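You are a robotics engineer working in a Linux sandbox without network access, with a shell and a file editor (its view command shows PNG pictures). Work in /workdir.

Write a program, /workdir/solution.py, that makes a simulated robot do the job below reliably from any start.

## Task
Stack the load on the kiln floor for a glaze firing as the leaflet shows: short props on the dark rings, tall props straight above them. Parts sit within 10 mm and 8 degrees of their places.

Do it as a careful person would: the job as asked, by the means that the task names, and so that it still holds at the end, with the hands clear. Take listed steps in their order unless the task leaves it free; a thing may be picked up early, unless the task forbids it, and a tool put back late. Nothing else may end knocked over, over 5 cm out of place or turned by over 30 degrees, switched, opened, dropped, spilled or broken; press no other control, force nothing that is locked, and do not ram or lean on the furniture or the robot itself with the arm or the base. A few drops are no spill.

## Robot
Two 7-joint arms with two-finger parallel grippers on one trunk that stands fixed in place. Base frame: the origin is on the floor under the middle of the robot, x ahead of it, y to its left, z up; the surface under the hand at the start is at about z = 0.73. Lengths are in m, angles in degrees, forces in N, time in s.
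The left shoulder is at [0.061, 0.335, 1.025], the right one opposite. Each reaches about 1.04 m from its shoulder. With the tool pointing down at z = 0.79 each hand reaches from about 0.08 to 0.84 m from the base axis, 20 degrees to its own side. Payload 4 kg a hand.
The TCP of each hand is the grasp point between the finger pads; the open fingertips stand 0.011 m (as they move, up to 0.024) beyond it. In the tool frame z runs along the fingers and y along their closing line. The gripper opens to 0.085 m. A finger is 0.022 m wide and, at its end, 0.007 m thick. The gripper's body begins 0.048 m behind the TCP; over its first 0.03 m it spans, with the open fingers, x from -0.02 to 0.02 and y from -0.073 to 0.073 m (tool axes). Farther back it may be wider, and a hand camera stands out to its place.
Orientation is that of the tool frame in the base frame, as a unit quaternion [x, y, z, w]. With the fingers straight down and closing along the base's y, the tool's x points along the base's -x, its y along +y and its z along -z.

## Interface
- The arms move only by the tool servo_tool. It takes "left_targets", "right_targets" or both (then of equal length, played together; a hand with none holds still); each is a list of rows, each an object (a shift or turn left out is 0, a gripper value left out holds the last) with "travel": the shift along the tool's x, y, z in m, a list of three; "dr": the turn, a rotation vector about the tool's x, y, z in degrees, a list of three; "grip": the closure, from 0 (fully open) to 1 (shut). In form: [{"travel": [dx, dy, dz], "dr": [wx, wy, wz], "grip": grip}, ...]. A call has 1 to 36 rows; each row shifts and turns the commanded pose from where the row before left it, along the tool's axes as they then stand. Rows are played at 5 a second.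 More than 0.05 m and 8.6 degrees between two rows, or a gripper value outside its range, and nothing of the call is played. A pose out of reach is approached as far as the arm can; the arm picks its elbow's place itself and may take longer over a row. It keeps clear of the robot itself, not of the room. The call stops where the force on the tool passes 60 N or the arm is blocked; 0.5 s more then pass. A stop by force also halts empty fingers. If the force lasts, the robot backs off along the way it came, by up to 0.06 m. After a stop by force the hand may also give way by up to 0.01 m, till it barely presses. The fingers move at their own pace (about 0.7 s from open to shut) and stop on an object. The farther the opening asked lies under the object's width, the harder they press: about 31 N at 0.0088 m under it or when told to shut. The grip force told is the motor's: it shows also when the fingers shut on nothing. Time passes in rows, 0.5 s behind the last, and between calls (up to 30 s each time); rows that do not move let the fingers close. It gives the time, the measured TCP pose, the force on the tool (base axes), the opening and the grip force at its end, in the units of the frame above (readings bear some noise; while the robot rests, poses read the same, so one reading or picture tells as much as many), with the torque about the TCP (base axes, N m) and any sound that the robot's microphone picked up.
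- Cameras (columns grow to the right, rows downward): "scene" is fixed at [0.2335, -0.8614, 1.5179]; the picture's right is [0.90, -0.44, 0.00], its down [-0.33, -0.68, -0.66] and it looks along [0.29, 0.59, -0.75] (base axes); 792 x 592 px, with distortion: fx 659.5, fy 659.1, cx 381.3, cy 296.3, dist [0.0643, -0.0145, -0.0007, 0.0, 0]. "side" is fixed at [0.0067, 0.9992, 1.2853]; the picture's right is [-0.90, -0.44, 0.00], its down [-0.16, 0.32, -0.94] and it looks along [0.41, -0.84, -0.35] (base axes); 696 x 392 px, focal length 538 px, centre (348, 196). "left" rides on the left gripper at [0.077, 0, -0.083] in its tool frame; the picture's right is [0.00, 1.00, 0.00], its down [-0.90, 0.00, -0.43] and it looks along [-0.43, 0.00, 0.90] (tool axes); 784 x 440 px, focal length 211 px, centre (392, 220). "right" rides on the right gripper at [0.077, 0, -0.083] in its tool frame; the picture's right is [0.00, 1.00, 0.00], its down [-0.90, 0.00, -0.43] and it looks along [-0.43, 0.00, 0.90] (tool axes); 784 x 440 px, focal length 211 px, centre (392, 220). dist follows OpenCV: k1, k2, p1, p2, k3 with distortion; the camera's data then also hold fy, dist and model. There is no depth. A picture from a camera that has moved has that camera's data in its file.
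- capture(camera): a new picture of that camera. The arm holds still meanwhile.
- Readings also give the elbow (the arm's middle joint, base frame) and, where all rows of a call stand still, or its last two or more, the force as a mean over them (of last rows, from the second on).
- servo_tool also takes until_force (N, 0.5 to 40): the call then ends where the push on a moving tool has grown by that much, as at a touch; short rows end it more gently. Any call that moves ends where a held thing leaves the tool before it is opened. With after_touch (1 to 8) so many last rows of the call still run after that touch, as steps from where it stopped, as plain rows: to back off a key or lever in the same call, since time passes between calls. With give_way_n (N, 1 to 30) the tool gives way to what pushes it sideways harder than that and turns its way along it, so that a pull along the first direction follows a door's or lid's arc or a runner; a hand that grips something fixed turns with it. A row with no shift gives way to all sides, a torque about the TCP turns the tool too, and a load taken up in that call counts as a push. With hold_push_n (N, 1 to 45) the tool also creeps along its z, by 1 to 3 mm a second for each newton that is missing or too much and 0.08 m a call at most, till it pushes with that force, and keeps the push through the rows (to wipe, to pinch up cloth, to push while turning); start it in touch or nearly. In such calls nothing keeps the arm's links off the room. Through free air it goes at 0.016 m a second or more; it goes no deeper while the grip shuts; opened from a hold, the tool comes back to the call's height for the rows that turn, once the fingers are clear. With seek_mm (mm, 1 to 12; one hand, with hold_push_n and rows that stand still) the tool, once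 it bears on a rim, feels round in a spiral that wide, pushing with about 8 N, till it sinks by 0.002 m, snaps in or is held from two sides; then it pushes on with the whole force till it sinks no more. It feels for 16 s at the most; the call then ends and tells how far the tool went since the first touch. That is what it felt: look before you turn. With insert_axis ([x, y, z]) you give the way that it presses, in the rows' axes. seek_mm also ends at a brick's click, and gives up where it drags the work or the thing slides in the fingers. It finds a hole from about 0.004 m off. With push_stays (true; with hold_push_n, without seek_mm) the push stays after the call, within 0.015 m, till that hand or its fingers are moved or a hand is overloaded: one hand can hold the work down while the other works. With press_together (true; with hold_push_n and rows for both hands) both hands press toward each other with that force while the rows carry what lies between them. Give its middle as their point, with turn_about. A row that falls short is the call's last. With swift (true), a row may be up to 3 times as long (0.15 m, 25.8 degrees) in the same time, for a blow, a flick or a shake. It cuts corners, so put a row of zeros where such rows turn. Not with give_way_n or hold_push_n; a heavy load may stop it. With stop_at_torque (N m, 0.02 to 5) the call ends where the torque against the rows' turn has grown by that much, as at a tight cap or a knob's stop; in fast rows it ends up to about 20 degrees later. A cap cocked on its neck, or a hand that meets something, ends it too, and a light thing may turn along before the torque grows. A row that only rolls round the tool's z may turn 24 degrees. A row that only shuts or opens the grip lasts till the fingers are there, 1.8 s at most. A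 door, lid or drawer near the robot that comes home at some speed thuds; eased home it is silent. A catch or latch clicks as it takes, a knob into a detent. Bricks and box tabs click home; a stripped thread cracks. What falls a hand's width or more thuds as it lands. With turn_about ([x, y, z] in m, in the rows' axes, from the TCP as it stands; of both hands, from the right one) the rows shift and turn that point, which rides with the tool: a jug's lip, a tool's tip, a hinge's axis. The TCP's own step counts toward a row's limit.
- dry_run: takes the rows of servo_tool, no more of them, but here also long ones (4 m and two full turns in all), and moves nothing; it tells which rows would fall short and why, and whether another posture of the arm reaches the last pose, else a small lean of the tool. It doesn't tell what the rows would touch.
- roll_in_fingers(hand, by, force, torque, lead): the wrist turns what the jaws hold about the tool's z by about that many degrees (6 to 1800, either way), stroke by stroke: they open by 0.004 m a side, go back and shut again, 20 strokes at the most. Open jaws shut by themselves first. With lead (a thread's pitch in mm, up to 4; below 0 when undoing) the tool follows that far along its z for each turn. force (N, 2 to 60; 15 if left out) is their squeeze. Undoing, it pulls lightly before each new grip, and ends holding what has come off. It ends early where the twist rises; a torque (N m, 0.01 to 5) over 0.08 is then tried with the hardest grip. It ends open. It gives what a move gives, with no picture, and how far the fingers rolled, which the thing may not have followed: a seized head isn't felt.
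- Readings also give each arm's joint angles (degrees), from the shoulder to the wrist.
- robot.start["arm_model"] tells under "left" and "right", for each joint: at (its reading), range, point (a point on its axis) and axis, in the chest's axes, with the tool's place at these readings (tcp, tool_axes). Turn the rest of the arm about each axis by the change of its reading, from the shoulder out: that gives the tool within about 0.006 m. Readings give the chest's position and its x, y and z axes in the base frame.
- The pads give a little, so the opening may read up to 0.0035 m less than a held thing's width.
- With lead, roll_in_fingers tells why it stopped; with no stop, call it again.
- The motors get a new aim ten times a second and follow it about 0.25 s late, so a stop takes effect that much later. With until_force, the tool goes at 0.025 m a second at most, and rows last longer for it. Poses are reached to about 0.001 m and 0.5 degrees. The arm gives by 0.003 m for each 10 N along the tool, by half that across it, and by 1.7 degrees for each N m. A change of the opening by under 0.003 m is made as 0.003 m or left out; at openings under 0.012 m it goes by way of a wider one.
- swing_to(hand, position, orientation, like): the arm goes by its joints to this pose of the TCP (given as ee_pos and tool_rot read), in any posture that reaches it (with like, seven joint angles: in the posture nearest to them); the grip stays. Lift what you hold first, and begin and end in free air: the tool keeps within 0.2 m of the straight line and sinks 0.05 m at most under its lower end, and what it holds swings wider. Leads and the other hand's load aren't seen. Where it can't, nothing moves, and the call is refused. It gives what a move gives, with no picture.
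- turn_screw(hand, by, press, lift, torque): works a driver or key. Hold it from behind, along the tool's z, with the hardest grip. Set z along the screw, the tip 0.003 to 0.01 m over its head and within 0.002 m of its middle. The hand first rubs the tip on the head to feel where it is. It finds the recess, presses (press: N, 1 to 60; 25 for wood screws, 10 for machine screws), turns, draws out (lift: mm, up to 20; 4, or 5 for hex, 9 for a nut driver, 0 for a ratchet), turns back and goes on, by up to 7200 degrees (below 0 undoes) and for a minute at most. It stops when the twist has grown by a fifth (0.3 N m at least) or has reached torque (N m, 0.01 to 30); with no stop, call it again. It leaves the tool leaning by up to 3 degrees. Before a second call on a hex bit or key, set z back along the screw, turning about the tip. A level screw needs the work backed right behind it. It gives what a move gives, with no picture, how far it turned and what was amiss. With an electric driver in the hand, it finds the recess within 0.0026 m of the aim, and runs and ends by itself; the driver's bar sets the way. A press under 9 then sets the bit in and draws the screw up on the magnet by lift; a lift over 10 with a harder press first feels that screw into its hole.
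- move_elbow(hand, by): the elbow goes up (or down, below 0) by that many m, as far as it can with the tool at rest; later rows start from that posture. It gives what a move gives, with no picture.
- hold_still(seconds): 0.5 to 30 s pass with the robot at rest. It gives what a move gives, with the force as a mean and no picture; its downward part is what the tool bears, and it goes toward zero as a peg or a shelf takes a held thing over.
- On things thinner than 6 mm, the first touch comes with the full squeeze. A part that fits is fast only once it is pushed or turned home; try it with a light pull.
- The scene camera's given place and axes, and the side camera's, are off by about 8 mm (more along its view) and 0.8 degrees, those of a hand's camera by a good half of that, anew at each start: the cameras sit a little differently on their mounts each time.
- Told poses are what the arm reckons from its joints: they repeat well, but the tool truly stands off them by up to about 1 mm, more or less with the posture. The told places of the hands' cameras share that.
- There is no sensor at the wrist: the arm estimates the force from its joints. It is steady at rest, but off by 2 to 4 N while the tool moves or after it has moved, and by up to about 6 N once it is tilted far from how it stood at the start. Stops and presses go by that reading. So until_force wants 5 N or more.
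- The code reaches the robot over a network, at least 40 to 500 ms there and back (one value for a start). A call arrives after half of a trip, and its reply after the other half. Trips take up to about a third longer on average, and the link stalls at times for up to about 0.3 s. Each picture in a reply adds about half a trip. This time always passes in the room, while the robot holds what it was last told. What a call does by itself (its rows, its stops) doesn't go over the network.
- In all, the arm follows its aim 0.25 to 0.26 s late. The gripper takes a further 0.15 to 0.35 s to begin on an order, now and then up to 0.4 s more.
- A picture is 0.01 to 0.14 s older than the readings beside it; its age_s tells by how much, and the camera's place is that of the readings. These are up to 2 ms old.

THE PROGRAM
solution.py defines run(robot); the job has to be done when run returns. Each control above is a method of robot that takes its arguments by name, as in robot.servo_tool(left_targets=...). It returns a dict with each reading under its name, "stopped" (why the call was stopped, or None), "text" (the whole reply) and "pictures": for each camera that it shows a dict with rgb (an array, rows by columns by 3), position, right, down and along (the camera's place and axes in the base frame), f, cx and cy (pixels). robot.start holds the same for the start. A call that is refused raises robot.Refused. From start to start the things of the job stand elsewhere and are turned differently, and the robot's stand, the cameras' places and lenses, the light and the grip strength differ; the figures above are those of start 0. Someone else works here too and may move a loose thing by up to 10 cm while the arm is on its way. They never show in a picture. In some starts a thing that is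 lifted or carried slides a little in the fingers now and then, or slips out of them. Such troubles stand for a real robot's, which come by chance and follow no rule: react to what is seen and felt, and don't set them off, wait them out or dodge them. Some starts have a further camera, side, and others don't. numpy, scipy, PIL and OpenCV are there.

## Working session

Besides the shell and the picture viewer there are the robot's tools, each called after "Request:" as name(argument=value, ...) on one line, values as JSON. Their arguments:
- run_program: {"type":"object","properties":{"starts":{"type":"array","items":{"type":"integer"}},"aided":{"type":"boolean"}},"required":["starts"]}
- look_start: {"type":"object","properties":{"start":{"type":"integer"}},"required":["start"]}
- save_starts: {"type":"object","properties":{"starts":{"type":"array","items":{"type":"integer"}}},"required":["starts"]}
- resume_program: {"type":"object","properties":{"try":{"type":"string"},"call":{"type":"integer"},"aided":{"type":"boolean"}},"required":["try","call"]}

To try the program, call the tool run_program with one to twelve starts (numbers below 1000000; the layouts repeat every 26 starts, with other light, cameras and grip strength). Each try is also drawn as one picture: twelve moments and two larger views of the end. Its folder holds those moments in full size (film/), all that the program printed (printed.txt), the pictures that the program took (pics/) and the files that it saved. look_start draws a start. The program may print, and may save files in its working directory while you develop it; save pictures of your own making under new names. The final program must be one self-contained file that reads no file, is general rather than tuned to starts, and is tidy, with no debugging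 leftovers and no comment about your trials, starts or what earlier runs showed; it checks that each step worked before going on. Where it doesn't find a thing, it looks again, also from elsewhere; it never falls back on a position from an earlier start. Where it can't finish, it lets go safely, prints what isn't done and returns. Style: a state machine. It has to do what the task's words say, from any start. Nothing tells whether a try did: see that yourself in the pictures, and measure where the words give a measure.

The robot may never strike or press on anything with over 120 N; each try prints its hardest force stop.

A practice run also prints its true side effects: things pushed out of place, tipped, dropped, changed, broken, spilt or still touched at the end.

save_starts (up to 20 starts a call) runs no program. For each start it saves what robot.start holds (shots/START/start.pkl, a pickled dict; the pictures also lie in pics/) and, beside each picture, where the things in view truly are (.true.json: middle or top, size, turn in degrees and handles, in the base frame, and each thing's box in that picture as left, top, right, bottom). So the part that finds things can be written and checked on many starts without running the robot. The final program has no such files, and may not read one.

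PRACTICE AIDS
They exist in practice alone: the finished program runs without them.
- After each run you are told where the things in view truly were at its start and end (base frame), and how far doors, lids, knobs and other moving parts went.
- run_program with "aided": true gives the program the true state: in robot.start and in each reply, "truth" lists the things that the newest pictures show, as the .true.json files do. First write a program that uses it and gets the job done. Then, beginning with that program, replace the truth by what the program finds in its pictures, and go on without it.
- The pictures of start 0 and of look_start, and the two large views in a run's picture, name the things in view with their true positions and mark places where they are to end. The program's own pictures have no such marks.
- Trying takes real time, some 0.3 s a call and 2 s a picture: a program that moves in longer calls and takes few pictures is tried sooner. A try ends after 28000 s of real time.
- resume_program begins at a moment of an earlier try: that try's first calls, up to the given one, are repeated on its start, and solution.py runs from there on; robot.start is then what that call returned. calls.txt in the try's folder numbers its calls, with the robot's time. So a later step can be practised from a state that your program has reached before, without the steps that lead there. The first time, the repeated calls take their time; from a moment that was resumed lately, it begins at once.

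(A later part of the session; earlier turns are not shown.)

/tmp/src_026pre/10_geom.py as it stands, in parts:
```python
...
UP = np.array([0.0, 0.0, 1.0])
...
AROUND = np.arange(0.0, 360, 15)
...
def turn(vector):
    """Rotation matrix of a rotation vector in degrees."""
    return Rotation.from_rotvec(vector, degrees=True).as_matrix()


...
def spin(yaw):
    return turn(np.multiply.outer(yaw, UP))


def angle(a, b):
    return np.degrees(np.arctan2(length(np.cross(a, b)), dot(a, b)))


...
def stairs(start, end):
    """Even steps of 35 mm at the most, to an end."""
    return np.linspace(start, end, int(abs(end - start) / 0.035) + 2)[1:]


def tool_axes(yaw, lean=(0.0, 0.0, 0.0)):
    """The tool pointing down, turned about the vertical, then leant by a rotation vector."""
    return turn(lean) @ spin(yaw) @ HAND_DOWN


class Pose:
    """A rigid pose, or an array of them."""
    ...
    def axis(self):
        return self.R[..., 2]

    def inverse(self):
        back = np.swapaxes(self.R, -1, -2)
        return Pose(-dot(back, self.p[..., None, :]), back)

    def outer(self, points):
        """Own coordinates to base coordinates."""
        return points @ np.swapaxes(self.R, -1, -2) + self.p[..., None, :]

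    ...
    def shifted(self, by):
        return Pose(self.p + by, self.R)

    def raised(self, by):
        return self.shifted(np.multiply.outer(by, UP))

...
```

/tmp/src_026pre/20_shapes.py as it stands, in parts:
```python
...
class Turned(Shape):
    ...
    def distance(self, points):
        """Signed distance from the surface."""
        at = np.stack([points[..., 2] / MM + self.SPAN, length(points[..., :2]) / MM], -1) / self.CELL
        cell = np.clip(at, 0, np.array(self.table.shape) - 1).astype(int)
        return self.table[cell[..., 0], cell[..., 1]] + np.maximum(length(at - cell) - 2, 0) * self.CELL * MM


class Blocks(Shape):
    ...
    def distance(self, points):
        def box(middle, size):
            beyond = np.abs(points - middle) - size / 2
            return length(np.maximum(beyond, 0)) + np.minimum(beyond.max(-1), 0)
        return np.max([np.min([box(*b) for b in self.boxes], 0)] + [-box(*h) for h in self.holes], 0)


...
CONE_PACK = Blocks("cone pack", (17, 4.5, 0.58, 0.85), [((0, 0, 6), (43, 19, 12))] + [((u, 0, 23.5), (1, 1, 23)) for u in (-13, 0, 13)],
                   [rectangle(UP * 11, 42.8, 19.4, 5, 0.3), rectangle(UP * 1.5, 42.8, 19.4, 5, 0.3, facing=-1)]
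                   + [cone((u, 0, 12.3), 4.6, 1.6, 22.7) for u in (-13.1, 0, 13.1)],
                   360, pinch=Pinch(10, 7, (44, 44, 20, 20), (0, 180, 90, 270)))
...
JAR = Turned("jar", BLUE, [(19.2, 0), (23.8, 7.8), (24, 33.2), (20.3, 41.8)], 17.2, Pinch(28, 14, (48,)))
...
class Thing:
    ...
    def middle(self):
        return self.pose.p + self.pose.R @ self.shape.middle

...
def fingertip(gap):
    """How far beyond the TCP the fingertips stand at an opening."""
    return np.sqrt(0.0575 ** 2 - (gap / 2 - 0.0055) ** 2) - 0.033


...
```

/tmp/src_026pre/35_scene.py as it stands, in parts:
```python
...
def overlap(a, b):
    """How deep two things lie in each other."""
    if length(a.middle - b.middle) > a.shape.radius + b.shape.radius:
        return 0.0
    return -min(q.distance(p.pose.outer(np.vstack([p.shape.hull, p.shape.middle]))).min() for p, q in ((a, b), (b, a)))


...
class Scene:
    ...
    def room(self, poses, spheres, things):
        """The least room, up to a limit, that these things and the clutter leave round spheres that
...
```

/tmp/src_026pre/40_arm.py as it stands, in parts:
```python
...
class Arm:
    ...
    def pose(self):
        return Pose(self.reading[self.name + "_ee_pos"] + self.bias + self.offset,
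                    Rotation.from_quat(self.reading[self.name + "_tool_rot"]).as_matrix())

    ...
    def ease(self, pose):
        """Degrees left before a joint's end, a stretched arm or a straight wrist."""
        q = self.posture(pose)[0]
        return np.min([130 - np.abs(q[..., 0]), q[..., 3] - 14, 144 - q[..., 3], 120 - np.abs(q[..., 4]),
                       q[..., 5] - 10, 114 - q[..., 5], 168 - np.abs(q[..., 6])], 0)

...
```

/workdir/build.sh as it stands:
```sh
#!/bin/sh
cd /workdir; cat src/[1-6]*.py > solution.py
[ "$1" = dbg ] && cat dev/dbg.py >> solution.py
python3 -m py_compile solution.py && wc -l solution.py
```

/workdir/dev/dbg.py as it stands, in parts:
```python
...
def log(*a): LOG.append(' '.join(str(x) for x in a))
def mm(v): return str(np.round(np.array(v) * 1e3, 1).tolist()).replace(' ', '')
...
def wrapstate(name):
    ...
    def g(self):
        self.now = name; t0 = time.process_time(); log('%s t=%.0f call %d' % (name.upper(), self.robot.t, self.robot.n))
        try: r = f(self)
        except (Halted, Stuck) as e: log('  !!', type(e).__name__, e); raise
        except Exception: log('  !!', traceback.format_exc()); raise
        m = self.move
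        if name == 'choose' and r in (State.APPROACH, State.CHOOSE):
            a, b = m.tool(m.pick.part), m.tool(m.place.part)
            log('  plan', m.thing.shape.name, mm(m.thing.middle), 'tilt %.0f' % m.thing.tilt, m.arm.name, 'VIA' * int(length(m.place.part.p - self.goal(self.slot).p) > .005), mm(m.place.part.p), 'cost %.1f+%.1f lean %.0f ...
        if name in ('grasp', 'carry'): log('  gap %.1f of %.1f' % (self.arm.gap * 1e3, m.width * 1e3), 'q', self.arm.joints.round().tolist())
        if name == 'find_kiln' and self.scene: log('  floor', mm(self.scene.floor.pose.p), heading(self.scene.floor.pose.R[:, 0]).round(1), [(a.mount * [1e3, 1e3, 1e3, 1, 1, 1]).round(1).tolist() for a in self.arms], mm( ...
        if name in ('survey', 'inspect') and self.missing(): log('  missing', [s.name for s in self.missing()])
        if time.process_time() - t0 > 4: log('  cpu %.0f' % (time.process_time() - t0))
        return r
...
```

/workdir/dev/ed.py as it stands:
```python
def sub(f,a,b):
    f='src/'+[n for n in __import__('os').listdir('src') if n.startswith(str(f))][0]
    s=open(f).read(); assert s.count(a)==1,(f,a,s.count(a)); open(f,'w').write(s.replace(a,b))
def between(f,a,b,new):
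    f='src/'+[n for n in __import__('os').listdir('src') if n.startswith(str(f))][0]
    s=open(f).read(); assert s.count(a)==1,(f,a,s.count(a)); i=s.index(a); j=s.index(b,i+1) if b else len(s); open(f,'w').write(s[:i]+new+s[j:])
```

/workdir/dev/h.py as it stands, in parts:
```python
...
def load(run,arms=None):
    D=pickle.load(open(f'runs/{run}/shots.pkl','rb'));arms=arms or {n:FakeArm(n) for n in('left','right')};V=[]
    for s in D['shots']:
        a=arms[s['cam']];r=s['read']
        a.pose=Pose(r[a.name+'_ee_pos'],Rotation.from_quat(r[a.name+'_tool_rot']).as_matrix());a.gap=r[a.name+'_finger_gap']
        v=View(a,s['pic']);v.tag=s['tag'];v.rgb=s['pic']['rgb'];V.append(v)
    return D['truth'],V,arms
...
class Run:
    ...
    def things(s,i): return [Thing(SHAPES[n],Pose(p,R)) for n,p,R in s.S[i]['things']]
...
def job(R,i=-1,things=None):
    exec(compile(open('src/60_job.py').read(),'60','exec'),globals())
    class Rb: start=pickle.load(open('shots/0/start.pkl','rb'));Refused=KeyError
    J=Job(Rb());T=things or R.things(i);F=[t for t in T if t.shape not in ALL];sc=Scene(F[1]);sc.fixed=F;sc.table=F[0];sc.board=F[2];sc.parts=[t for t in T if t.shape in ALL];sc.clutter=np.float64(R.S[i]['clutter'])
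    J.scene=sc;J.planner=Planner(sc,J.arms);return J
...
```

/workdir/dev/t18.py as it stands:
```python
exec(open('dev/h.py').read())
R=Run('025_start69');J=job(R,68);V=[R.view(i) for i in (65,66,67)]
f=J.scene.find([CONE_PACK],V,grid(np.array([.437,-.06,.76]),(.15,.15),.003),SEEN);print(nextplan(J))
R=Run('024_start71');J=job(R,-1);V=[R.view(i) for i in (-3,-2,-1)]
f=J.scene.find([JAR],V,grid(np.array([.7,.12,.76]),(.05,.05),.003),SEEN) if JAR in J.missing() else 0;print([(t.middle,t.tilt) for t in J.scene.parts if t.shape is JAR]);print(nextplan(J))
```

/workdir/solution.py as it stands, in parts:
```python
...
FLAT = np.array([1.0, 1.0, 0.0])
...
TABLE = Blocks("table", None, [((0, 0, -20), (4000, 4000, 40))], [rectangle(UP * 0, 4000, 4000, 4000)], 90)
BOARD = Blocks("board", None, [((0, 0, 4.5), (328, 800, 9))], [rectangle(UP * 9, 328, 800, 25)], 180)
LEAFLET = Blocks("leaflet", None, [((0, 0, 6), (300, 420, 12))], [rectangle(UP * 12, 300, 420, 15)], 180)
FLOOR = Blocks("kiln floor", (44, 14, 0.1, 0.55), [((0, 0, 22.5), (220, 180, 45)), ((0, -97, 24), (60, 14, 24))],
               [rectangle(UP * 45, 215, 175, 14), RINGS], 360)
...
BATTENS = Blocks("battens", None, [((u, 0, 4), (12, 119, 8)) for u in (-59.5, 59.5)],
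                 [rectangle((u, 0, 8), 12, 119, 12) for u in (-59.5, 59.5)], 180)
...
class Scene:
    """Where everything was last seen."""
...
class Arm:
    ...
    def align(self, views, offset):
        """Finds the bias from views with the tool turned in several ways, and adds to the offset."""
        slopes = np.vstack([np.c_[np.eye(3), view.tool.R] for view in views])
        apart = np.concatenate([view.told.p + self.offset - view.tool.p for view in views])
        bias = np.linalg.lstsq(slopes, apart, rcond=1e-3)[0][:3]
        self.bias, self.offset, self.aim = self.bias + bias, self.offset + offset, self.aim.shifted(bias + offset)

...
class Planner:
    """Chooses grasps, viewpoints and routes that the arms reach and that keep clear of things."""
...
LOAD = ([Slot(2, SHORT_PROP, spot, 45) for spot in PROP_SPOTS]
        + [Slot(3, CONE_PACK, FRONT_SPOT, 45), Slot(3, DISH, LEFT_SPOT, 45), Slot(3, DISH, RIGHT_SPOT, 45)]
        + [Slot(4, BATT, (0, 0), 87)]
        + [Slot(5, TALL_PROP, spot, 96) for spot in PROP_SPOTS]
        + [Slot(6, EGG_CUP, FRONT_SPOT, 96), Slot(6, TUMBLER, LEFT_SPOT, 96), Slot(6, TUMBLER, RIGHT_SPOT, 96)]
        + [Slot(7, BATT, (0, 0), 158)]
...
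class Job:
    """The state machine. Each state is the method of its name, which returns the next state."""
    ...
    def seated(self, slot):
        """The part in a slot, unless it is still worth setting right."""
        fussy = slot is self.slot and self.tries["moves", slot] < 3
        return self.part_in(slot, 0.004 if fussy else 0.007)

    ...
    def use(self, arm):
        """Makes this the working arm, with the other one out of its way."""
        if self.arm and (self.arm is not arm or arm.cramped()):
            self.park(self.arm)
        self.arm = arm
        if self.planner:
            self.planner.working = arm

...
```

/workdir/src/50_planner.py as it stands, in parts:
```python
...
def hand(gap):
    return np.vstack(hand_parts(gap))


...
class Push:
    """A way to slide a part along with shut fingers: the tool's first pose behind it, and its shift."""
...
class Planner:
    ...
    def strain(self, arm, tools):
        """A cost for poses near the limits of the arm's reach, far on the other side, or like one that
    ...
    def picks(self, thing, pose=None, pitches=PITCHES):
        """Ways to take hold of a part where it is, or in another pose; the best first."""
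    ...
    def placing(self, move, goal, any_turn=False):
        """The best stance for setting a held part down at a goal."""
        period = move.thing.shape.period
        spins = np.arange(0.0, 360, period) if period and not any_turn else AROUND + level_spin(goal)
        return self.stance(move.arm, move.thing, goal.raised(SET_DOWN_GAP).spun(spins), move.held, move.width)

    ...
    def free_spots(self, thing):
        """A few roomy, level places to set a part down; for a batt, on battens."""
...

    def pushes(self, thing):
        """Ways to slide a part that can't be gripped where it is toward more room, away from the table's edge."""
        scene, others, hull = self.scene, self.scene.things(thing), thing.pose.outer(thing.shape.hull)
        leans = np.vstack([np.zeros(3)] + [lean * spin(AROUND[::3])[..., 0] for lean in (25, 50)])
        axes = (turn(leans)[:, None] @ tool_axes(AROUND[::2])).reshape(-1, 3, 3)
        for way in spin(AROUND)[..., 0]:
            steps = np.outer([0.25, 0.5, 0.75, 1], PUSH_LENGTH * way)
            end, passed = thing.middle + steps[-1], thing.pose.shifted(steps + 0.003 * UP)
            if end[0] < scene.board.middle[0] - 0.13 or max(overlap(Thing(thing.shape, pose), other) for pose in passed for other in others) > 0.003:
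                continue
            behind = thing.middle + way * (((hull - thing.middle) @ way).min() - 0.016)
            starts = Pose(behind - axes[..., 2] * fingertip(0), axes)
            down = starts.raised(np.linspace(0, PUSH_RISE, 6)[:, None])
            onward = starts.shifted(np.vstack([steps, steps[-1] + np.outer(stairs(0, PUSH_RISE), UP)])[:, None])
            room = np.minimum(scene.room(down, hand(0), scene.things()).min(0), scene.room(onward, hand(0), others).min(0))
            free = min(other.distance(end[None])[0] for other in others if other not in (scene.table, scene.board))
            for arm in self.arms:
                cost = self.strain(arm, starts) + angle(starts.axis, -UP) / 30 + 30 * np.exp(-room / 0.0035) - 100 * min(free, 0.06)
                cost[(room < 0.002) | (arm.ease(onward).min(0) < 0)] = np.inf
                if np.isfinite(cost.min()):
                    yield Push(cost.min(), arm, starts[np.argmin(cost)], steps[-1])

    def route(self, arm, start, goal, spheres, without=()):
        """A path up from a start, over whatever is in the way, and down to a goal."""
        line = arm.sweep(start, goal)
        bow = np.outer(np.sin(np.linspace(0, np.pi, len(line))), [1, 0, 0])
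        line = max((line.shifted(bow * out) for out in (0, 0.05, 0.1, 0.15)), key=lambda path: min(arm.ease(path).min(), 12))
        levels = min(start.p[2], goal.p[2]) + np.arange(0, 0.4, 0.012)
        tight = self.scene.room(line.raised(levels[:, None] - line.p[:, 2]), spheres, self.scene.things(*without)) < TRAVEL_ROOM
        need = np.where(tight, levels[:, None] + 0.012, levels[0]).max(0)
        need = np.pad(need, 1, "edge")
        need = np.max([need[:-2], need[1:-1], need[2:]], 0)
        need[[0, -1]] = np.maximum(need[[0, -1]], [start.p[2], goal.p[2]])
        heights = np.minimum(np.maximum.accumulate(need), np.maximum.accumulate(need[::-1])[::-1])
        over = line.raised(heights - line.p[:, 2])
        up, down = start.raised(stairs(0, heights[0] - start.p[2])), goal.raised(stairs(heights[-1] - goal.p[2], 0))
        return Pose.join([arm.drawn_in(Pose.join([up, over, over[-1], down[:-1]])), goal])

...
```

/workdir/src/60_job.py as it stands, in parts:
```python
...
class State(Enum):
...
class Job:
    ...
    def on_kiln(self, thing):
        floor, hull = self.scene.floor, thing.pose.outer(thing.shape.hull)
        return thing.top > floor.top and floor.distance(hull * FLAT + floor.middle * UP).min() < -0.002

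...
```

```bash
cd /workdir; cat >> dev/t18.py <<'E'
thing=[t for t in J.scene.parts if t.shape is JAR][0];scene=J.scene;others=scene.things(thing);hull=thing.pose.outer(thing.shape.hull)
print([(o.shape.name,round(overlap(thing,o)*1e3,1)) for o in others if overlap(thing,o)>-.01 and overlap(thing,o)!=0],J.on_kiln(thing))
leans = np.vstack([np.zeros(3)] + [lean * spin(AROUND[::1])[..., 0] for lean in (25, 50,60)])
axes = (turn(leans)[:, None] @ tool_axes(AROUND[::1])).reshape(-1, 3, 3)
for way in spin([75,90,105,255,270,285])[...,0]:
    steps = np.outer([0.25, 0.5, 0.75, 1], PUSH_LENGTH * way);passed=thing.pose.shifted(steps + 0.003 * UP)
    ov=max((overlap(Thing(thing.shape, pose), other),other.shape.name) for pose in passed for other in others)
    behind = thing.middle + way * (((hull - thing.middle) @ way).min() - 0.016)
    starts = Pose(behind - axes[..., 2] * fingertip(0), axes)
    down = starts.raised(np.linspace(0, PUSH_RISE, 6)[:, None])
    onward = starts.shifted(np.vstack([steps, steps[-1] + np.outer(stairs(0, PUSH_RISE), UP)])[:, None])
    r1,r2=scene.room(down, hand(0), scene.things()).min(0), scene.room(onward, hand(0), others).min(0);room=np.minimum(r1,r2)
    e=np.max([a.ease(onward).min(0) for a in J.arms],0)
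    print(way.round(2),ov,r1.max().round(4),r2.max().round(4),room.max().round(4),room[e>0].max().round(4),starts.axis[np.argmax(np.where(e>0,room,-1))].round(2))
E
python3 dev/t18.py | tail -7
```

```text
[('table', np.float64(-3.3)), ('kiln floor', np.float64(-3.4)), ('board', np.float64(-3.5)), ('leaflet', np.float64(5.7))] False
[0.26 0.97 0.  ] (np.float64(0.005911352242819191), 'leaflet') 0.0105 0.0001 0.0001 -0.0026 [ 0.    0.77 -0.64]
[0. 1. 0.] (np.float64(0.005937985635962968), 'leaflet') 0.0088 0.0003 -0.0001 -0.0001 [ 0.    0.77 -0.64]
[-0.26  0.97  0.  ] (np.float64(0.012427355467758389), 'kiln floor') 0.0037 -0.0022 -0.0037 -0.0061 [ 0.2   0.74 -0.64]
[-0.26 -0.97  0.  ] (np.float64(0.009590664634932106), 'kiln floor') 0.0011 -0.0021 -0.0031 -0.0044 [-0.11 -0.41 -0.91]
[-0. -1.  0.] (np.float64(0.0059427549634960735), 'leaflet') 0.0066 0.0004 -0.0017 -0.0017 [-0.11 -0.41 -0.91]
[ 0.26 -0.97  0.  ] (np.float64(0.005858965724172045), 'leaflet') 0.0027 -0.0034 -0.0086 -0.0086 [-0.11 -0.41 -0.91]
```

```bash
cd /workdir; python3 - <<'E'
exec(open('dev/ed.py').read())
between(50,'    def pushes(self, thing):','    def route(self','''    def pushes(self, thing):
        """Ways to slide a part that can't be gripped where it is toward more room, clear of the table's edge."""
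        scene, others, hull = self.scene, self.scene.things(thing), thing.pose.outer(thing.shape.hull)
        leans = np.vstack([np.zeros(3)] + [lean * spin(AROUND[::3])[..., 0] for lean in (25, 50)])
        axes = (turn(leans)[:, None] @ tool_axes(AROUND[::2])).reshape(-1, 3, 3)

        def jam(shift):
            return max(overlap(Thing(thing.shape, thing.pose.shifted(shift + 0.003 * UP)), other) for other in others)

        for way in spin(AROUND)[..., 0]:
            steps = np.outer([0.25, 0.5, 0.75, 1], PUSH_LENGTH * way)
            end = thing.middle + steps[-1]
            if end[0] < scene.board.middle[0] - 0.13 or max(map(jam, steps)) > jam(0) + 0.003:
                continue
            behind = thing.middle + way * (((hull - thing.middle) @ way).min() - 0.016) + UP * (thing.top - thing.middle[2]) / 3
            starts = Pose(behind - axes[..., 2] * fingertip(0), axes)
            down = starts.raised(np.linspace(0, PUSH_RISE, 6)[:, None])
            onward = starts.shifted(np.vstack([steps, steps[-1] + np.outer(stairs(0, PUSH_RISE), UP)])[:, None])
            room = np.minimum(scene.room(down, hand(0), scene.things()).min(0), scene.room(onward, hand(0), others).min(0))
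            free = min(other.distance(end[None])[0] for other in others if other not in (scene.table, scene.board))
            for arm in self.arms:
                cost = self.strain(arm, starts) + angle(starts.axis, -UP) / 30 + 30 * np.exp(-room / 0.0035) - 100 * min(free, 0.06)
                cost[(room < 0.001) | (arm.ease(onward).min(0) < 0)] = np.inf
                if np.isfinite(cost.min()):
                    yield Push(cost.min(), arm, starts[np.argmin(cost)], steps[-1])

''')
s=open('dev/dbg.py').read()
s=s.replace("        if name == 'choose' and r in","        if r is State.SLIDE_FREE: log('  plan push', self.push.arm.name, mm(self.push.start.p), mm(self.push.shift), self.push.start.axis.round(2), '%.1f' % self.push.cost)\n        if name == 'choose' and r in")
open('dev/dbg.py','w').write(s)
E
python3 dev/t18.py | head -3; ./build.sh dbg; grep -n "TEST DROP" -A3 runs/025_start69/log.txt | head -12;  grep -n "TEST DROP jar" -A6 runs/024_start71/log.txt | cut -c1-100 | tail -8; sed -n '178,186p' runs/025_start69/calls.txt | cut -c1-100
```

```text
push left [ 469. -100.  786.] by [-60.   0.   0.] lean 0 axis [ 0.  0. -1.] cost -1.5 6s
[(array([0.7083096 , 0.12195808, 0.75937939]), np.float64(97.72769327374287))]
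no way to get the jar into its place
1956 solution.py
140:  TEST DROP cone pack [316.7,123.0,878.1]
141-  !! Halted test drop
142-RECOVER t=268 call 125
143-  grip 44 off plan [72.8,-61.5,-64.3] 23.6 then [0.1,0.0,0.0] 0.0
--
253:  TEST DROP cone pack [436.8,-60.9,861.0]
254-  !! Halted test drop
255-RECOVER t=409 call 189
256-  grip 44 off plan [-47.0,59.1,-100.4] 66.9 then [0.0,0.0,0.0] 0.0
--
559:  TEST DROP jar [647.4,117.9,968.9]
560-  !! Halted test drop
561-RECOVER t=738 call 398
562-    call 399 servo_tool stopped: None | ["left joints allow a turn about the tool's z of: [130.0
563-  grip 72 off plan [1.7,-17.9,-25.2] 1.5 then [0.1,-0.1,0.0] 0.0
564-INSPECT t=741 call 400
565-    pic 141 call 402
178 393.5 s servo_tool
179 393.7 s capture
180 395.4 s servo_tool
181 395.6 s capture
182 398.8 s servo_tool
183 399.0 s capture
184 400.9 s servo_tool
185 402.2 s servo_tool
186 402.4 s capture
```

```bash
cd /workdir; cat > dev/res.py <<'E'


def restore(J, run, i):
    S = pickle.load(open('/workdir/runs/%s/shots.pkl' % run, 'rb')); SH = {s.name: s for s in [q.shape for q in LOAD] + [TABLE, BOARD, FLOOR, LEAFLET, BATTENS]}
    class V: pass
    for a in J.arms:
        vs = []
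        for x in S:
            if x['cam'] == a.name and x['state'] == 'find_kiln':
                v = V(); v.tool = Pose(*x['tool']); v.told = Pose(x['pic']['position']); vs.append(v)
        last = [x for x in S if x['cam'] == a.name][-1]; a.align(vs, last['offset']); a.mount = last['mount']
    T = [Thing(SH[n], Pose(p, R)) for n, p, R in S[i]['things']]; F = [t for t in T if t.shape in (TABLE, BOARD, FLOOR, LEAFLET, BATTENS)]
    sc = Scene(F[1]); sc.fixed = F; sc.table = F[0]; sc.board = F[2]; sc.parts = [t for t in T if t not in F]; sc.clutter = np.float64(S[i]['clutter'])
    J.scene = sc; J.planner = Planner(sc, J.arms); J.use([a for a in J.arms if a.name == S[i]['cam']][0]); J.doubts.append(J.arm.pose.p * FLAT + UP * .79)
    J.slot = next(s for s in LOAD if not J.seated(s))
    J.make_room = lambda: State.INSPECT
_init = Job.__init__
def init(self, robot): _init(self, robot); restore(self, *RESUME)
Job.__init__ = init
NDROPS = 0
E
cat > dev/mkres.sh <<'E'
#!/bin/sh
cd /workdir; ./build.sh dbg; cat dev/res.py >> solution.py; echo "RESUME = ('$1', $2)" >> solution.py
E
chmod +x dev/mkres.sh; dev/mkres.sh 025_start69 65; sed -n 256,259p runs/025_start69/log.txt; grep -A7 "TEST DROP batt" runs/025_start65/log.txt | cut -c1-80
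```

```text
1956 solution.py
  grip 44 off plan [-47.0,59.1,-100.4] 66.9 then [0.0,0.0,0.0] 0.0
INSPECT t=412 call 191
    pic 65 call 193
    pic 66 call 195
  TEST DROP batt [488.0,-88.3,949.2]
  !! Halted test drop
RECOVER t=751 call 347
  grip 32 off plan [18.5,136.9,-31.4] 0.2 then [0.0,0.0,0.0] 0.0
INSPECT t=755 call 349
    pic 123 call 351
    pic 124 call 353
    pic 125 call 355
```

Request:
resume_program(try="025_start69", call=191, aided=true)

```text
start 69: the program crashed; ended at 412 s after 0 calls; force stops 0; side effects: none; picture: runs/026_start69/film.png
truly, at the start (base frame, m): kiln floor middle [0.413, 0.05, 0.761], turned -90.0 degrees; short kiln prop middle [0.212, 0.403, 0.76], turned 119.0 degrees; short kiln prop middle [0.27, 0.37, 0.76], turned -146.0 degrees; short kiln prop middle [0.25, 0.29, 0.76], turned -90.0 degrees; vented kiln batt middle [0.455, 0.305, 0.751], turned -90.0 degrees; tall kiln prop middle [0.338, -0.399, 0.761], turned 134.0 degrees; tall kiln prop middle [0.257, -0.407, 0.761], turned 170.0 degrees; tall kiln prop middle [0.411, -0.404, 0.761], turned -94.0 degrees; vented kiln batt middle [0.455, -0.205, 0.751], turned -90.0 degrees; salt dish middle [0.318, 0.429, 0.752], turned 76.0 degrees; small tumbler middle [0.33, -0.305, 0.764], turned -90.0 degrees; salt dish middle [0.391, 0.43, 0.752], turned 77.0 degrees; small tumbler middle [0.35, -0.239, 0.764], turned 125.0 degrees; cone pack middle [0.225, 0.233, 0.756], turned -31.0 degrees; egg cup middle [0.347, -0.158, 0.76], turned -97.0 degrees; little jar middle [0.33, 0.24, 0.76], turned -90.0 degrees
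truly, at the end (base frame, m): kiln floor middle [0.413, 0.05, 0.761], turned -90.0 degrees; short kiln prop middle [0.468, 0.05, 0.805], turned -7.0 degrees; short kiln prop middle [0.373, -0.015, 0.805], turned 48.0 degrees; short kiln prop middle [0.374, 0.116, 0.805], turned -122.0 degrees; vented kiln batt middle [0.455, 0.305, 0.751], turned -90.0 degrees; tall kiln prop middle [0.338, -0.399, 0.761], turned 134.0 degrees; tall kiln prop middle [0.257, -0.407, 0.761], turned 170.0 degrees; tall kiln prop middle [0.411, -0.404, 0.761], turned -94.0 degrees; vented kiln batt middle [0.455, -0.205, 0.751], turned -90.0 degrees; salt dish middle [0.318, 0.429, 0.752], turned 76.0 degrees; small tumbler middle [0.33, -0.305, 0.764], turned -90.0 degrees; salt dish middle [0.391, 0.43, 0.752], turned 77.0 degrees; small tumbler middle [0.35, -0.239, 0.764], turned 125.0 degrees; cone pack middle [0.431, -0.1, 0.754], turned 76.0 degrees; egg cup middle [0.347, -0.158, 0.76], turned -97.0 degrees; little jar middle [0.33, 0.24, 0.76], turned -90.0 degrees
Traceback (most recent call last):
  File "solution.py", line 1945, in run
    rng = np.random.default_rng(int(robot.start['pictures']['left']['rgb'][::9, ::9].sum()))
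                                    ~~~~~~~~~~~~~~~~~~~~~~~^^^^^^^^
KeyError: 'left'
```

```bash
cd /workdir; sed -i "s/rng = np.random.default_rng(int(robot.start\['pictures'\]\['left'\]\['rgb'\]\[::9, ::9\].sum()))/rng = np.random.default_rng(int(robot.start['pictures']['left']['rgb'][::9, ::9].sum()) if NDROPS else 0)/" dev/dbg.py; dev/mkres.sh 025_start69 65
```

```text
1956 solution.py
```

Request:
resume_program(try="025_start69", call=191, aided=true)

```text
start 69: the program ran to its end; ended at 1277 s after 442 calls; force stops 0; side effects: none; picture: runs/027_start69/film.png
truly, at the start (base frame, m): kiln floor middle [0.413, 0.05, 0.761], turned -90.0 degrees; short kiln prop middle [0.212, 0.403, 0.76], turned 119.0 degrees; short kiln prop middle [0.27, 0.37, 0.76], turned -146.0 degrees; short kiln prop middle [0.25, 0.29, 0.76], turned -90.0 degrees; vented kiln batt middle [0.455, 0.305, 0.751], turned -90.0 degrees; tall kiln prop middle [0.338, -0.399, 0.761], turned 134.0 degrees; tall kiln prop middle [0.257, -0.407, 0.761], turned 170.0 degrees; tall kiln prop middle [0.411, -0.404, 0.761], turned -94.0 degrees; vented kiln batt middle [0.455, -0.205, 0.751], turned -90.0 degrees; salt dish middle [0.318, 0.429, 0.752], turned 76.0 degrees; small tumbler middle [0.33, -0.305, 0.764], turned -90.0 degrees; salt dish middle [0.391, 0.43, 0.752], turned 77.0 degrees; small tumbler middle [0.35, -0.239, 0.764], turned 125.0 degrees; cone pack middle [0.225, 0.233, 0.756], turned -31.0 degrees; egg cup middle [0.347, -0.158, 0.76], turned -97.0 degrees; little jar middle [0.33, 0.24, 0.76], turned -90.0 degrees
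truly, at the end (base frame, m): kiln floor middle [0.413, 0.05, 0.761], turned -90.0 degrees; short kiln prop middle [0.468, 0.05, 0.805], turned -7.0 degrees; short kiln prop middle [0.373, -0.015, 0.805], turned 48.0 degrees; short kiln prop middle [0.374, 0.116, 0.805], turned -122.0 degrees; vented kiln batt middle [0.42, 0.05, 0.901], turned -90.0 degrees; tall kiln prop middle [0.373, 0.117, 0.866], turned 88.0 degrees; tall kiln prop middle [0.468, 0.05, 0.866], turned 129.0 degrees; tall kiln prop middle [0.373, -0.017, 0.866], turned 41.0 degrees; vented kiln batt middle [0.42, 0.05, 0.83], turned 90.0 degrees; salt dish middle [0.448, -0.009, 0.797], turned 121.0 degrees; small tumbler middle [0.45, -0.009, 0.86], turned -150.0 degrees; salt dish middle [0.449, 0.108, 0.797], turned 44.0 degrees; small tumbler middle [0.45, 0.108, 0.86], turned 17.0 degrees; egg cup middle [0.377, 0.05, 0.856], turned -8.0 degrees; little jar middle [0.448, 0.107, 0.927], turned 130.0 degrees; little jar lid middle [0.448, 0.108, 0.955], turned 166.0 degrees
The load is stacked.
t 1277 calls 442 pics 150 real 479 cpu 90 mem 162
```

```bash
cd /workdir; grep -v "^    pic\|fit measure_hold\|fit <gen\|^  gap\|^CARRY\|^LIFT\|^GRASP\|^CHECK\|^SET_DOWN\|^CHOOSE\|^APPROACH\|  grip \|fit grasp\|fit re.* \(short\|batt\|egg\|tumb\|tall\|disc\|vase\|cup\)" runs/027_start69/log.txt | head -44 | cut -c1-165; dev/mkres.sh 025_start65 123
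```

```text
INSPECT t=0 call 0
      fit review cone pack q 0.72/1.00 shown 2.1 moved [0.4,0.3,1.1] 1.9  err[-1.9,-0.5,-0.2] tilt 115/117 dyaw -179.9
INSPECT t=425 call 6
  plan push right [469.0,-100.5,786.3] [-60.0,0.0,0.0] [ 0.  0. -1.] -1.9
  cpu 6
SLIDE_FREE t=425 call 6
INSPECT t=450 call 9
      fit review cone pack q 0.21/0.29 shown 1.9 moved [0.7,-0.8,-3.6] 24.7  err[17.8,-7.2,1.2] tilt 136/90 dyaw -175.2
INSPECT t=463 call 15
  plan cone pack [411.0,-93.8,748.9] tilt 96 left VIA [229.7,-138.5,752.6] cost 13.3+1.4 lean 8/6 open 24/24 ease 23/40
  cpu 6
      fit recheck cone pack q 0.59/0.96 shown 1.0 moved [1.1,1.2,0.0] 1.5  err[0.1,1.4,-0.1] tilt 96/90 dyaw -178.8
      fit recheck cone pack q 0.60/1.00 shown 0.7 moved [0.6,0.4,0.0] 0.6  err[0.6,1.8,-0.1] tilt 96/90 dyaw -178.2
  hold expected err[0.3,1.5,0.3] tilt 96/90 dyaw -179.3 | change [0.0,0.0,0.0] 0 | now err[0.3,1.5,0.3] tilt 96/90 dyaw -179.3
  hold expected err[-0.5,0.2,-0.3] tilt 90/85 dyaw -179.5 | change [0.0,0.0,0.0] 0 | now err[-0.5,0.2,-0.3] tilt 90/85 dyaw -179.5
      fit recheck cone pack q 0.68/0.93 shown 0.8 moved [2.0,-1.6,0.0] 1.2  err[-1.3,-2.0,2.1] tilt 90/90 dyaw -178.6
INSPECT t=507 call 34
  plan cone pack [246.7,-131.0,751.1] tilt 90 left VIA [229.9,-138.8,752.6] cost 3.0+0.8 lean 6/6 open 24/24 ease 39/39
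  cpu 6
      fit recheck cone pack q 0.68/0.99 shown 0.8 moved [0.0,-0.2,0.0] 0.7  err[-1.3,-2.2,2.1] tilt 90/90 dyaw -179.2
      fit recheck cone pack q 0.63/0.97 shown 0.8 moved [0.7,0.1,0.0] 0.3  err[-0.6,-2.1,2.1] tilt 90/90 dyaw -179.5
  hold expected err[0.7,-2.4,2.7] tilt 90/90 dyaw -179.6 | change [0.0,0.0,0.0] 0 | now err[0.7,-2.4,2.7] tilt 90/90 dyaw -179.6
  hold expected err[0.3,-1.4,2.5] tilt 90/90 dyaw -179.7 | change [0.0,0.0,0.0] 0 | now err[0.3,-1.4,2.5] tilt 90/90 dyaw -179.7
      fit recheck cone pack q 0.69/0.95 shown 0.8 moved [-0.6,0.0,0.0] 0.2  err[-0.9,-2.4,2.1] tilt 90/90 dyaw 179.7
INSPECT t=532 call 51
  plan cone pack [244.1,-129.4,751.1] tilt 90 left VIA [230.0,-138.9,752.6] cost 3.0+0.8 lean 6/6 open 24/24 ease 39/39
  cpu 6
      fit recheck cone pack q 0.69/0.93 shown 0.8 moved [-0.4,0.2,0.0] 0.9  err[-1.3,-2.2,2.1] tilt 90/90 dyaw -179.4
      fit recheck cone pack q 0.63/0.99 shown 0.8 moved [1.0,-0.1,0.0] 0.6  err[-0.3,-2.3,2.1] tilt 90/90 dyaw -180.0
  hold expected err[0.5,-1.8,1.8] tilt 90/91 dyaw -179.9 | change [0.0,0.0,0.0] 0 | now err[0.5,-1.8,1.8] tilt 90/91 dyaw -179.9
  hold expected err[0.9,-1.6,2.1] tilt 90/91 dyaw 180.0 | change [0.0,0.0,0.0] 0 | now err[0.9,-1.6,2.1] tilt 90/91 dyaw 180.0
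      fit recheck cone pack q 0.69/0.93 shown 0.8 moved [-0.6,-0.2,0.0] 0.3  err[-0.9,-2.6,2.1] tilt 90/90 dyaw -179.6
INSPECT t=558 call 68
  plan cone pack [244.1,-129.6,751.1] tilt 90 left VIA [229.9,-138.8,752.6] cost 3.0+0.8 lean 6/6 open 24/24 ease 39/39
  cpu 6
      fit recheck cone pack q 0.67/0.91 shown 0.8 moved [0.1,-0.1,0.0] 0.5  err[-0.8,-2.8,2.1] tilt 90/90 dyaw -179.1
      fit recheck cone pack q 0.65/0.98 shown 0.8 moved [0.5,0.0,0.0] 0.9  err[-0.3,-2.7,2.1] tilt 90/90 dyaw -180.0
  hold expected err[1.3,-1.6,2.4] tilt 90/90 dyaw -180.0 | change [0.0,0.0,0.0] 0 | now err[1.3,-1.6,2.4] tilt 90/90 dyaw -180.0
  hold expected err[0.5,-1.8,1.8] tilt 90/90 dyaw 179.5 | change [0.0,0.0,0.0] 0 | now err[0.5,-1.8,1.8] tilt 90/90 dyaw 179.5
      fit recheck cone pack q 0.71/0.94 shown 0.8 moved [-0.5,-0.5,0.0] 1.4  err[-0.8,-2.9,2.1] tilt 90/90 dyaw -179.2
INSPECT t=584 call 85
  plan cone pack [244.2,-129.9,751.1] tilt 90 left VIA [259.2,-119.7,752.6] cost 3.0+1.7 lean 6/6 open 24/24 ease 39/20
  cpu 6
      fit recheck cone pack q 0.62/1.00 shown 1.0 moved [-2.6,1.9,0.0] 2.9  err[-3.4,-1.0,2.1] tilt 90/90 dyaw 177.9
1956 solution.py
```

Request:
resume_program(try="025_start65", call=349, aided=true)

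```text
start 65: the program ran to its end; ended at 1268 s after 213 calls; force stops 0; side effects: kiln prop10 is still touched; picture: runs/028_start65/film.png
truly, at the start (base frame, m): kiln floor middle [0.463, 0.05, 0.761], turned -90.0 degrees; short kiln prop middle [0.439, 0.479, 0.743], turned -180.0 degrees; short kiln prop middle [0.382, 0.449, 0.76], turned 42.0 degrees; short kiln prop middle [0.282, 0.292, 0.76], turned 176.0 degrees; vented kiln batt middle [0.505, 0.305, 0.751], turned -90.0 degrees; tall kiln prop middle [0.528, -0.392, 0.761], turned -5.0 degrees; tall kiln prop middle [0.439, -0.325, 0.77], turned -27.0 degrees; tall kiln prop middle [0.641, -0.224, 0.743], turned -94.0 degrees; vented kiln batt middle [0.505, -0.205, 0.751], turned -90.0 degrees; salt dish middle [0.318, 0.412, 0.752], turned 179.0 degrees; small tumbler middle [0.421, -0.417, 0.755], turned 3.0 degrees; salt dish middle [0.38, 0.325, 0.752], turned -90.0 degrees; small tumbler middle [0.34, -0.199, 0.764], turned 52.0 degrees; cone pack middle [0.269, -0.007, 0.756], turned -151.0 degrees; egg cup middle [0.342, -0.312, 0.76], turned -21.0 degrees; little jar middle [0.38, 0.24, 0.76], turned -90.0 degrees
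truly, at the end (base frame, m): kiln floor middle [0.463, 0.05, 0.761], turned -90.0 degrees; short kiln prop middle [0.517, 0.051, 0.805], turned 16.0 degrees; short kiln prop middle [0.423, -0.017, 0.805], turned -89.0 degrees; short kiln prop middle [0.425, 0.116, 0.805], turned -153.0 degrees; vented kiln batt middle [0.471, 0.057, 0.83], turned -94.0 degrees; tall kiln prop middle [0.032, 0.131, 0.153], turned 147.0 degrees; tall kiln prop middle [0.424, 0.115, 0.866], turned 180.0 degrees; tall kiln prop middle [0.52, 0.056, 0.866], turned -54.0 degrees; vented kiln batt middle [0.505, -0.206, 0.751], turned -90.0 degrees; salt dish middle [0.499, -0.009, 0.797], turned -135.0 degrees; small tumbler middle [0.325, -0.026, 0.764], turned 60.0 degrees; salt dish middle [0.5, 0.109, 0.797], turned 164.0 degrees; small tumbler middle [0.503, 0.11, 0.86], turned -43.0 degrees; cone pack middle [0.429, 0.049, 0.801], turned -90.0 degrees; egg cup middle [0.355, -0.221, 0.76], turned -22.0 degrees; little jar middle [0.38, 0.24, 0.76], turned -90.0 degrees
Halted in CARRY: stopped in row 5 (right hand): the held thing left the tool; the commanded pose is now the measured one
Can't go on: too many tries at finding tall prop
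Not done: step 5 tall prop, step 6 egg cup, step 6 tumbler, step 7 batt, step 8 cup, step 8 disc, step 8 jar, step 9 vase, step 9 lid
t 1268 calls 213 pics 87 real 234 cpu 32 mem 227
```

```bash
cd /workdir; grep -B24 "held thing left" runs/028_start65/log.txt | grep -v "^    pic" | head -22 | cut -c1-190; cat > dev/t21.py <<'E'
exec(open('dev/h.py').read())
R=Run('027_start69');i=[k for k,s in enumerate(R.S) if s['state']=='approach'][4];J=job(R,i);P=J.planner
c=[t for t in J.scene.parts if t.shape is CONE_PACK][0];print(c.middle,c.pose.R.round(2));pk=P.picks(c);spots=P.free_spots(c)
for m in pk[:40]:
    pitch=angle(m.held.inverse().axis,-UP)
    if 25<pitch<65: print(m.arm.name,round(pitch),m.width,round(m.pick.cost,1),[round(P.placing(m,s,True).cost,1) for s in spots])
E
python3 dev/t21.py
```

```text
      fit measure_hold batt q 0.77/0.86 shown 0.5 moved [-0.0,-0.5,0.1] 0.0  err[-0.9,-0.0,-0.9] tilt 0/1 dyaw -0.3
  hold expected err[-0.9,0.5,-1.0] tilt 0/1 dyaw -0.3 | change [0.0,0.0,0.0] 0 | now err[-0.9,0.5,-1.0] tilt 0/1 dyaw -0.3
  grip 32 off plan [0.1,-0.3,0.1] 0.3 then [0.0,-0.0,-0.1] 0.0
CHECK t=1032 call 114
      fit recheck batt q 0.83/0.80 shown 0.9 moved [0.8,-1.4,0.0] 0.3  err[-0.3,-1.5,0.6] tilt 0/0 dyaw -0.5
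INSPECT t=1034 call 116
CHOOSE t=1034 call 116
  plan tall prop [256.0,37.9,752.0] tilt 91 right  [422.9,-17.2,836.6] cost 4.7+4.1 lean 31/60 open 24/24 ease 44/23
APPROACH t=1034 call 118
      fit recheck tall prop q 0.82/0.88 shown 1.0 moved [0.3,-0.1,0.0] 0.5  err[-0.7,-1.3,-0.0] tilt 91/90
      fit recheck tall prop q 0.72/0.89 shown 1.0 moved [0.3,-0.1,0.0] 0.3  err[-0.5,-1.3,-0.0] tilt 91/90
GRASP t=1048 call 122
      fit grasp tall prop q 0.73/0.85 shown 1.0 moved [0.2,-0.7,0.0] 0.2  err[-0.3,-2.0,-0.0] tilt 91/90
  grip 0 off plan [0.2,-0.8,0.2] 0.2 then [-0.0,0.0,-0.2] 0.0
  gap 25.6 of 26.0 q [75.0, 55.0, -2.0, 83.0, 20.0, 70.0, 23.0]
LIFT t=1053 call 125
      fit measure_hold tall prop q 0.65/0.79 shown 0.6 moved [0.1,0.0,-0.4] 0.0  err[0.1,-2.3,0.6] tilt 91/90
  hold expected err[0.0,-2.3,1.0] tilt 91/90 | change [0.0,0.0,0.0] 0 | now err[0.0,-2.3,1.0] tilt 91/90
CARRY t=1054 call 127
    call 128 servo_tool stopped: stopped in row 5 (right hand): the held thing left the tool; the commanded pose is now the measured one | ["right joints allow a turn about the tool's z of: 
  short by [-169.9,83.2,-67.7] 84.2 [70.0, 43.0, -4.0, 88.0, 18.0, 70.0, 29.0] ["right joints allow a turn about the tool's z of: [150.0, -180.0]", 'stopped in row 5 (right hand): the held t
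  !! Halted stopped in row 5 (right hand): the held thing left the tool; the commanded pose is now the measured one
[ 0.24408082 -0.12938138  0.75107778] [[-0.54  0.05  0.84]
 [ 0.84 -0.08  0.54]
 [ 0.1   1.    0.  ]]
left 60 0.044 6.7 [inf, inf, inf, inf]
left 52 0.044 10.7 [np.float64(19.4), inf, np.float64(19.9), np.float64(19.7)]
left 60 0.044 12.1 [inf, inf, inf, inf]
left 52 0.044 15.4 [np.float64(14.7), inf, np.float64(15.1), np.float64(15.2)]
right 60 0.044 18.1 [inf, np.float64(9.0), np.float64(8.5), inf]
left 60 0.044 18.2 [inf, inf, inf, inf]
left 60 0.044 18.3 [np.float64(7.9), inf, inf, np.float64(9.7)]
right 60 0.044 19.6 [inf, np.float64(6.8), np.float64(6.3), inf]
left 60 0.044 19.8 [np.float64(5.7), inf, inf, np.float64(8.6)]
```

```bash
cd /workdir && ls && cat build.sh && wc -l src/* && grep -n "def aside" -A75 src/50_planner.py
```

```text
__pycache__
build.sh
dev
pics
runs
shots
solution.py
src
start0
view
#!/bin/sh
cd /workdir; cat src/[1-6]*.py > solution.py
[ "$1" = dbg ] && cat dev/dbg.py >> solution.py
python3 -m py_compile solution.py && wc -l solution.py
  139 src/10_geom.py
  217 src/20_shapes.py
  272 src/30_vision.py
  243 src/35_scene.py
  154 src/40_arm.py
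  251 src/50_planner.py
  572 src/60_job.py
 1848 total
187:    def aside(self, thing, picks):
188-        """The best move of a part to a free spot, or None. It is to stand there; failing that, to
189-        lie so that it can be stood up next."""
190-        spots = self.free_spots(thing)
191-        move = self.best_move(picks, spots, any_turn=thing.shape is not BATT)
192-        if thing.tilt < 45 or thing.shape is BATT or (move and move.cost < 20):
193-            return move
194-        axis = thing.pose.axis
195-        lying = resting(thing.shape, turn(tipping(axis, spin(heading(axis))[:, 0])) @ thing.pose.R)
196-        goals = [spot.spun(yaw) @ lying for spot in spots for yaw in AROUND[::3]]
197-        goals.sort(key=lambda goal: min((pick.pick.cost for pick in self.picks(thing, goal, (52,))), default=np.inf))
198-        other = self.best_move(picks, goals[:5])
199-        return other if other and (not move or other.cost + 8 < move.cost) else move
200-
201-    def pushes(self, thing):
202-        """Ways to slide a part that can't be gripped where it is toward more room, clear of the table's edge."""
203-        scene, others, hull = self.scene, self.scene.things(thing), thing.pose.outer(thing.shape.hull)
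204-        leans = np.vstack([np.zeros(3)] + [lean * spin(AROUND[::3])[..., 0] for lean in (25, 50)])
205-        axes = (turn(leans)[:, None] @ tool_axes(AROUND[::2])).reshape(-1, 3, 3)
206-
207-        def jam(shift):
208-            return max(overlap(Thing(thing.shape, thing.pose.shifted(shift + 0.003 * UP)), other) for other in others)
209-
210-        for way in spin(AROUND)[..., 0]:
211-            steps = np.outer([0.25, 0.5, 0.75, 1], PUSH_LENGTH * way)
212-            end = thing.middle + steps[-1]
213-            if end[0] < scene.board.middle[0] - 0.13 or max(map(jam, steps)) > jam(0) + 0.003:
214-                continue
215-            behind = thing.middle + way * (((hull - thing.middle) @ way).min() - 0.016) + UP * (thing.top - thing.middle[2]) / 3
216-            starts = Pose(behind - axes[..., 2] * fingertip(0), axes)
217-            down = starts.raised(np.linspace(0, PUSH_RISE, 6)[:, None])
218-            onward = starts.shifted(np.vstack([steps, steps[-1] + np.outer(stairs(0, PUSH_RISE), UP)])[:, None])
219-            room = np.minimum(scene.room(down, hand(0), scene.things()).min(0), scene.room(onward, hand(0), others).min(0))
220-            free = min(other.distance(end[None])[0] for other in others if other not in (scene.table, scene.board))
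221-            for arm in self.arms:
222-                cost = self.strain(arm, starts) + angle(starts.axis, -UP) / 30 + 30 * np.exp(-room / 0.0035) - 100 * min(free, 0.06)
223-                cost[(room < 0.001) | (arm.ease(onward).min(0) < 0)] = np.inf
224-                if np.isfinite(cost.min()):
225-                    yield Push(cost.min(), arm, starts[np.argmin(cost)], steps[-1])
226-
227-    def route(self, arm, start, goal, spheres, without=()):
228-        """A path up from a start, over whatever is in the way, and down to a goal."""
229-        line = arm.sweep(start, goal)
230-        bow = np.outer(np.sin(np.linspace(0, np.pi, len(line))), [1, 0, 0])
231-        line = max((line.shifted(bow * out) for out in (0, 0.05, 0.1, 0.15)), key=lambda path: min(arm.ease(path).min(), 12))
232-        levels = min(start.p[2], goal.p[2]) + np.arange(0, 0.4, 0.012)
233-        tight = self.scene.room(line.raised(levels[:, None] - line.p[:, 2]), spheres, self.scene.things(*without)) < TRAVEL_ROOM
234-        need = np.where(tight, levels[:, None] + 0.012, levels[0]).max(0)
235-        need = np.pad(need, 1, "edge")
236-        need = np.max([need[:-2], need[1:-1], need[2:]], 0)
237-        need[[0, -1]] = np.maximum(need[[0, -1]], [start.p[2], goal.p[2]])
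238-        heights = np.minimum(np.maximum.accumulate(need), np.maximum.accumulate(need[::-1])[::-1])
239-        over = line.raised(heights - line.p[:, 2])
240-        up, down = start.raised(stairs(0, heights[0] - start.p[2])), goal.raised(stairs(heights[-1] - goal.p[2], 0))
241-        return Pose.join([arm.drawn_in(Pose.join([up, over, over[-1], down[:-1]])), goal])
242-
243-    def viewpoint(self, arm, point, bearing, distance):
244-        """The cost and the pose of a hand that looks at a point from a bearing, as seen from the shoulder."""
245-        outward = unit((point - arm.shoulder) * FLAT)
246-        lean, back = (a.ravel() for a in np.meshgrid([0, -12, 12, -24, 24, -36], distance + np.array([0, 0.04, 0.08, 0.14])))
247-        axes = tool_axes(heading(outward) + bearing * arm.side, np.outer(lean, np.cross(UP, outward)))
248-        tools = Pose(point - back[:, None] * axes[..., 2], axes)
249-        cost = self.strain(arm, tools) + (lean / 25) ** 2 + (back - distance) / 0.04
250-        cost[self.scene.room(tools, hand(FULL_GAP), self.scene.things()) < AMPLE_ROOM] = np.inf
251-        return cost.min(), tools[np.argmin(cost)]
```

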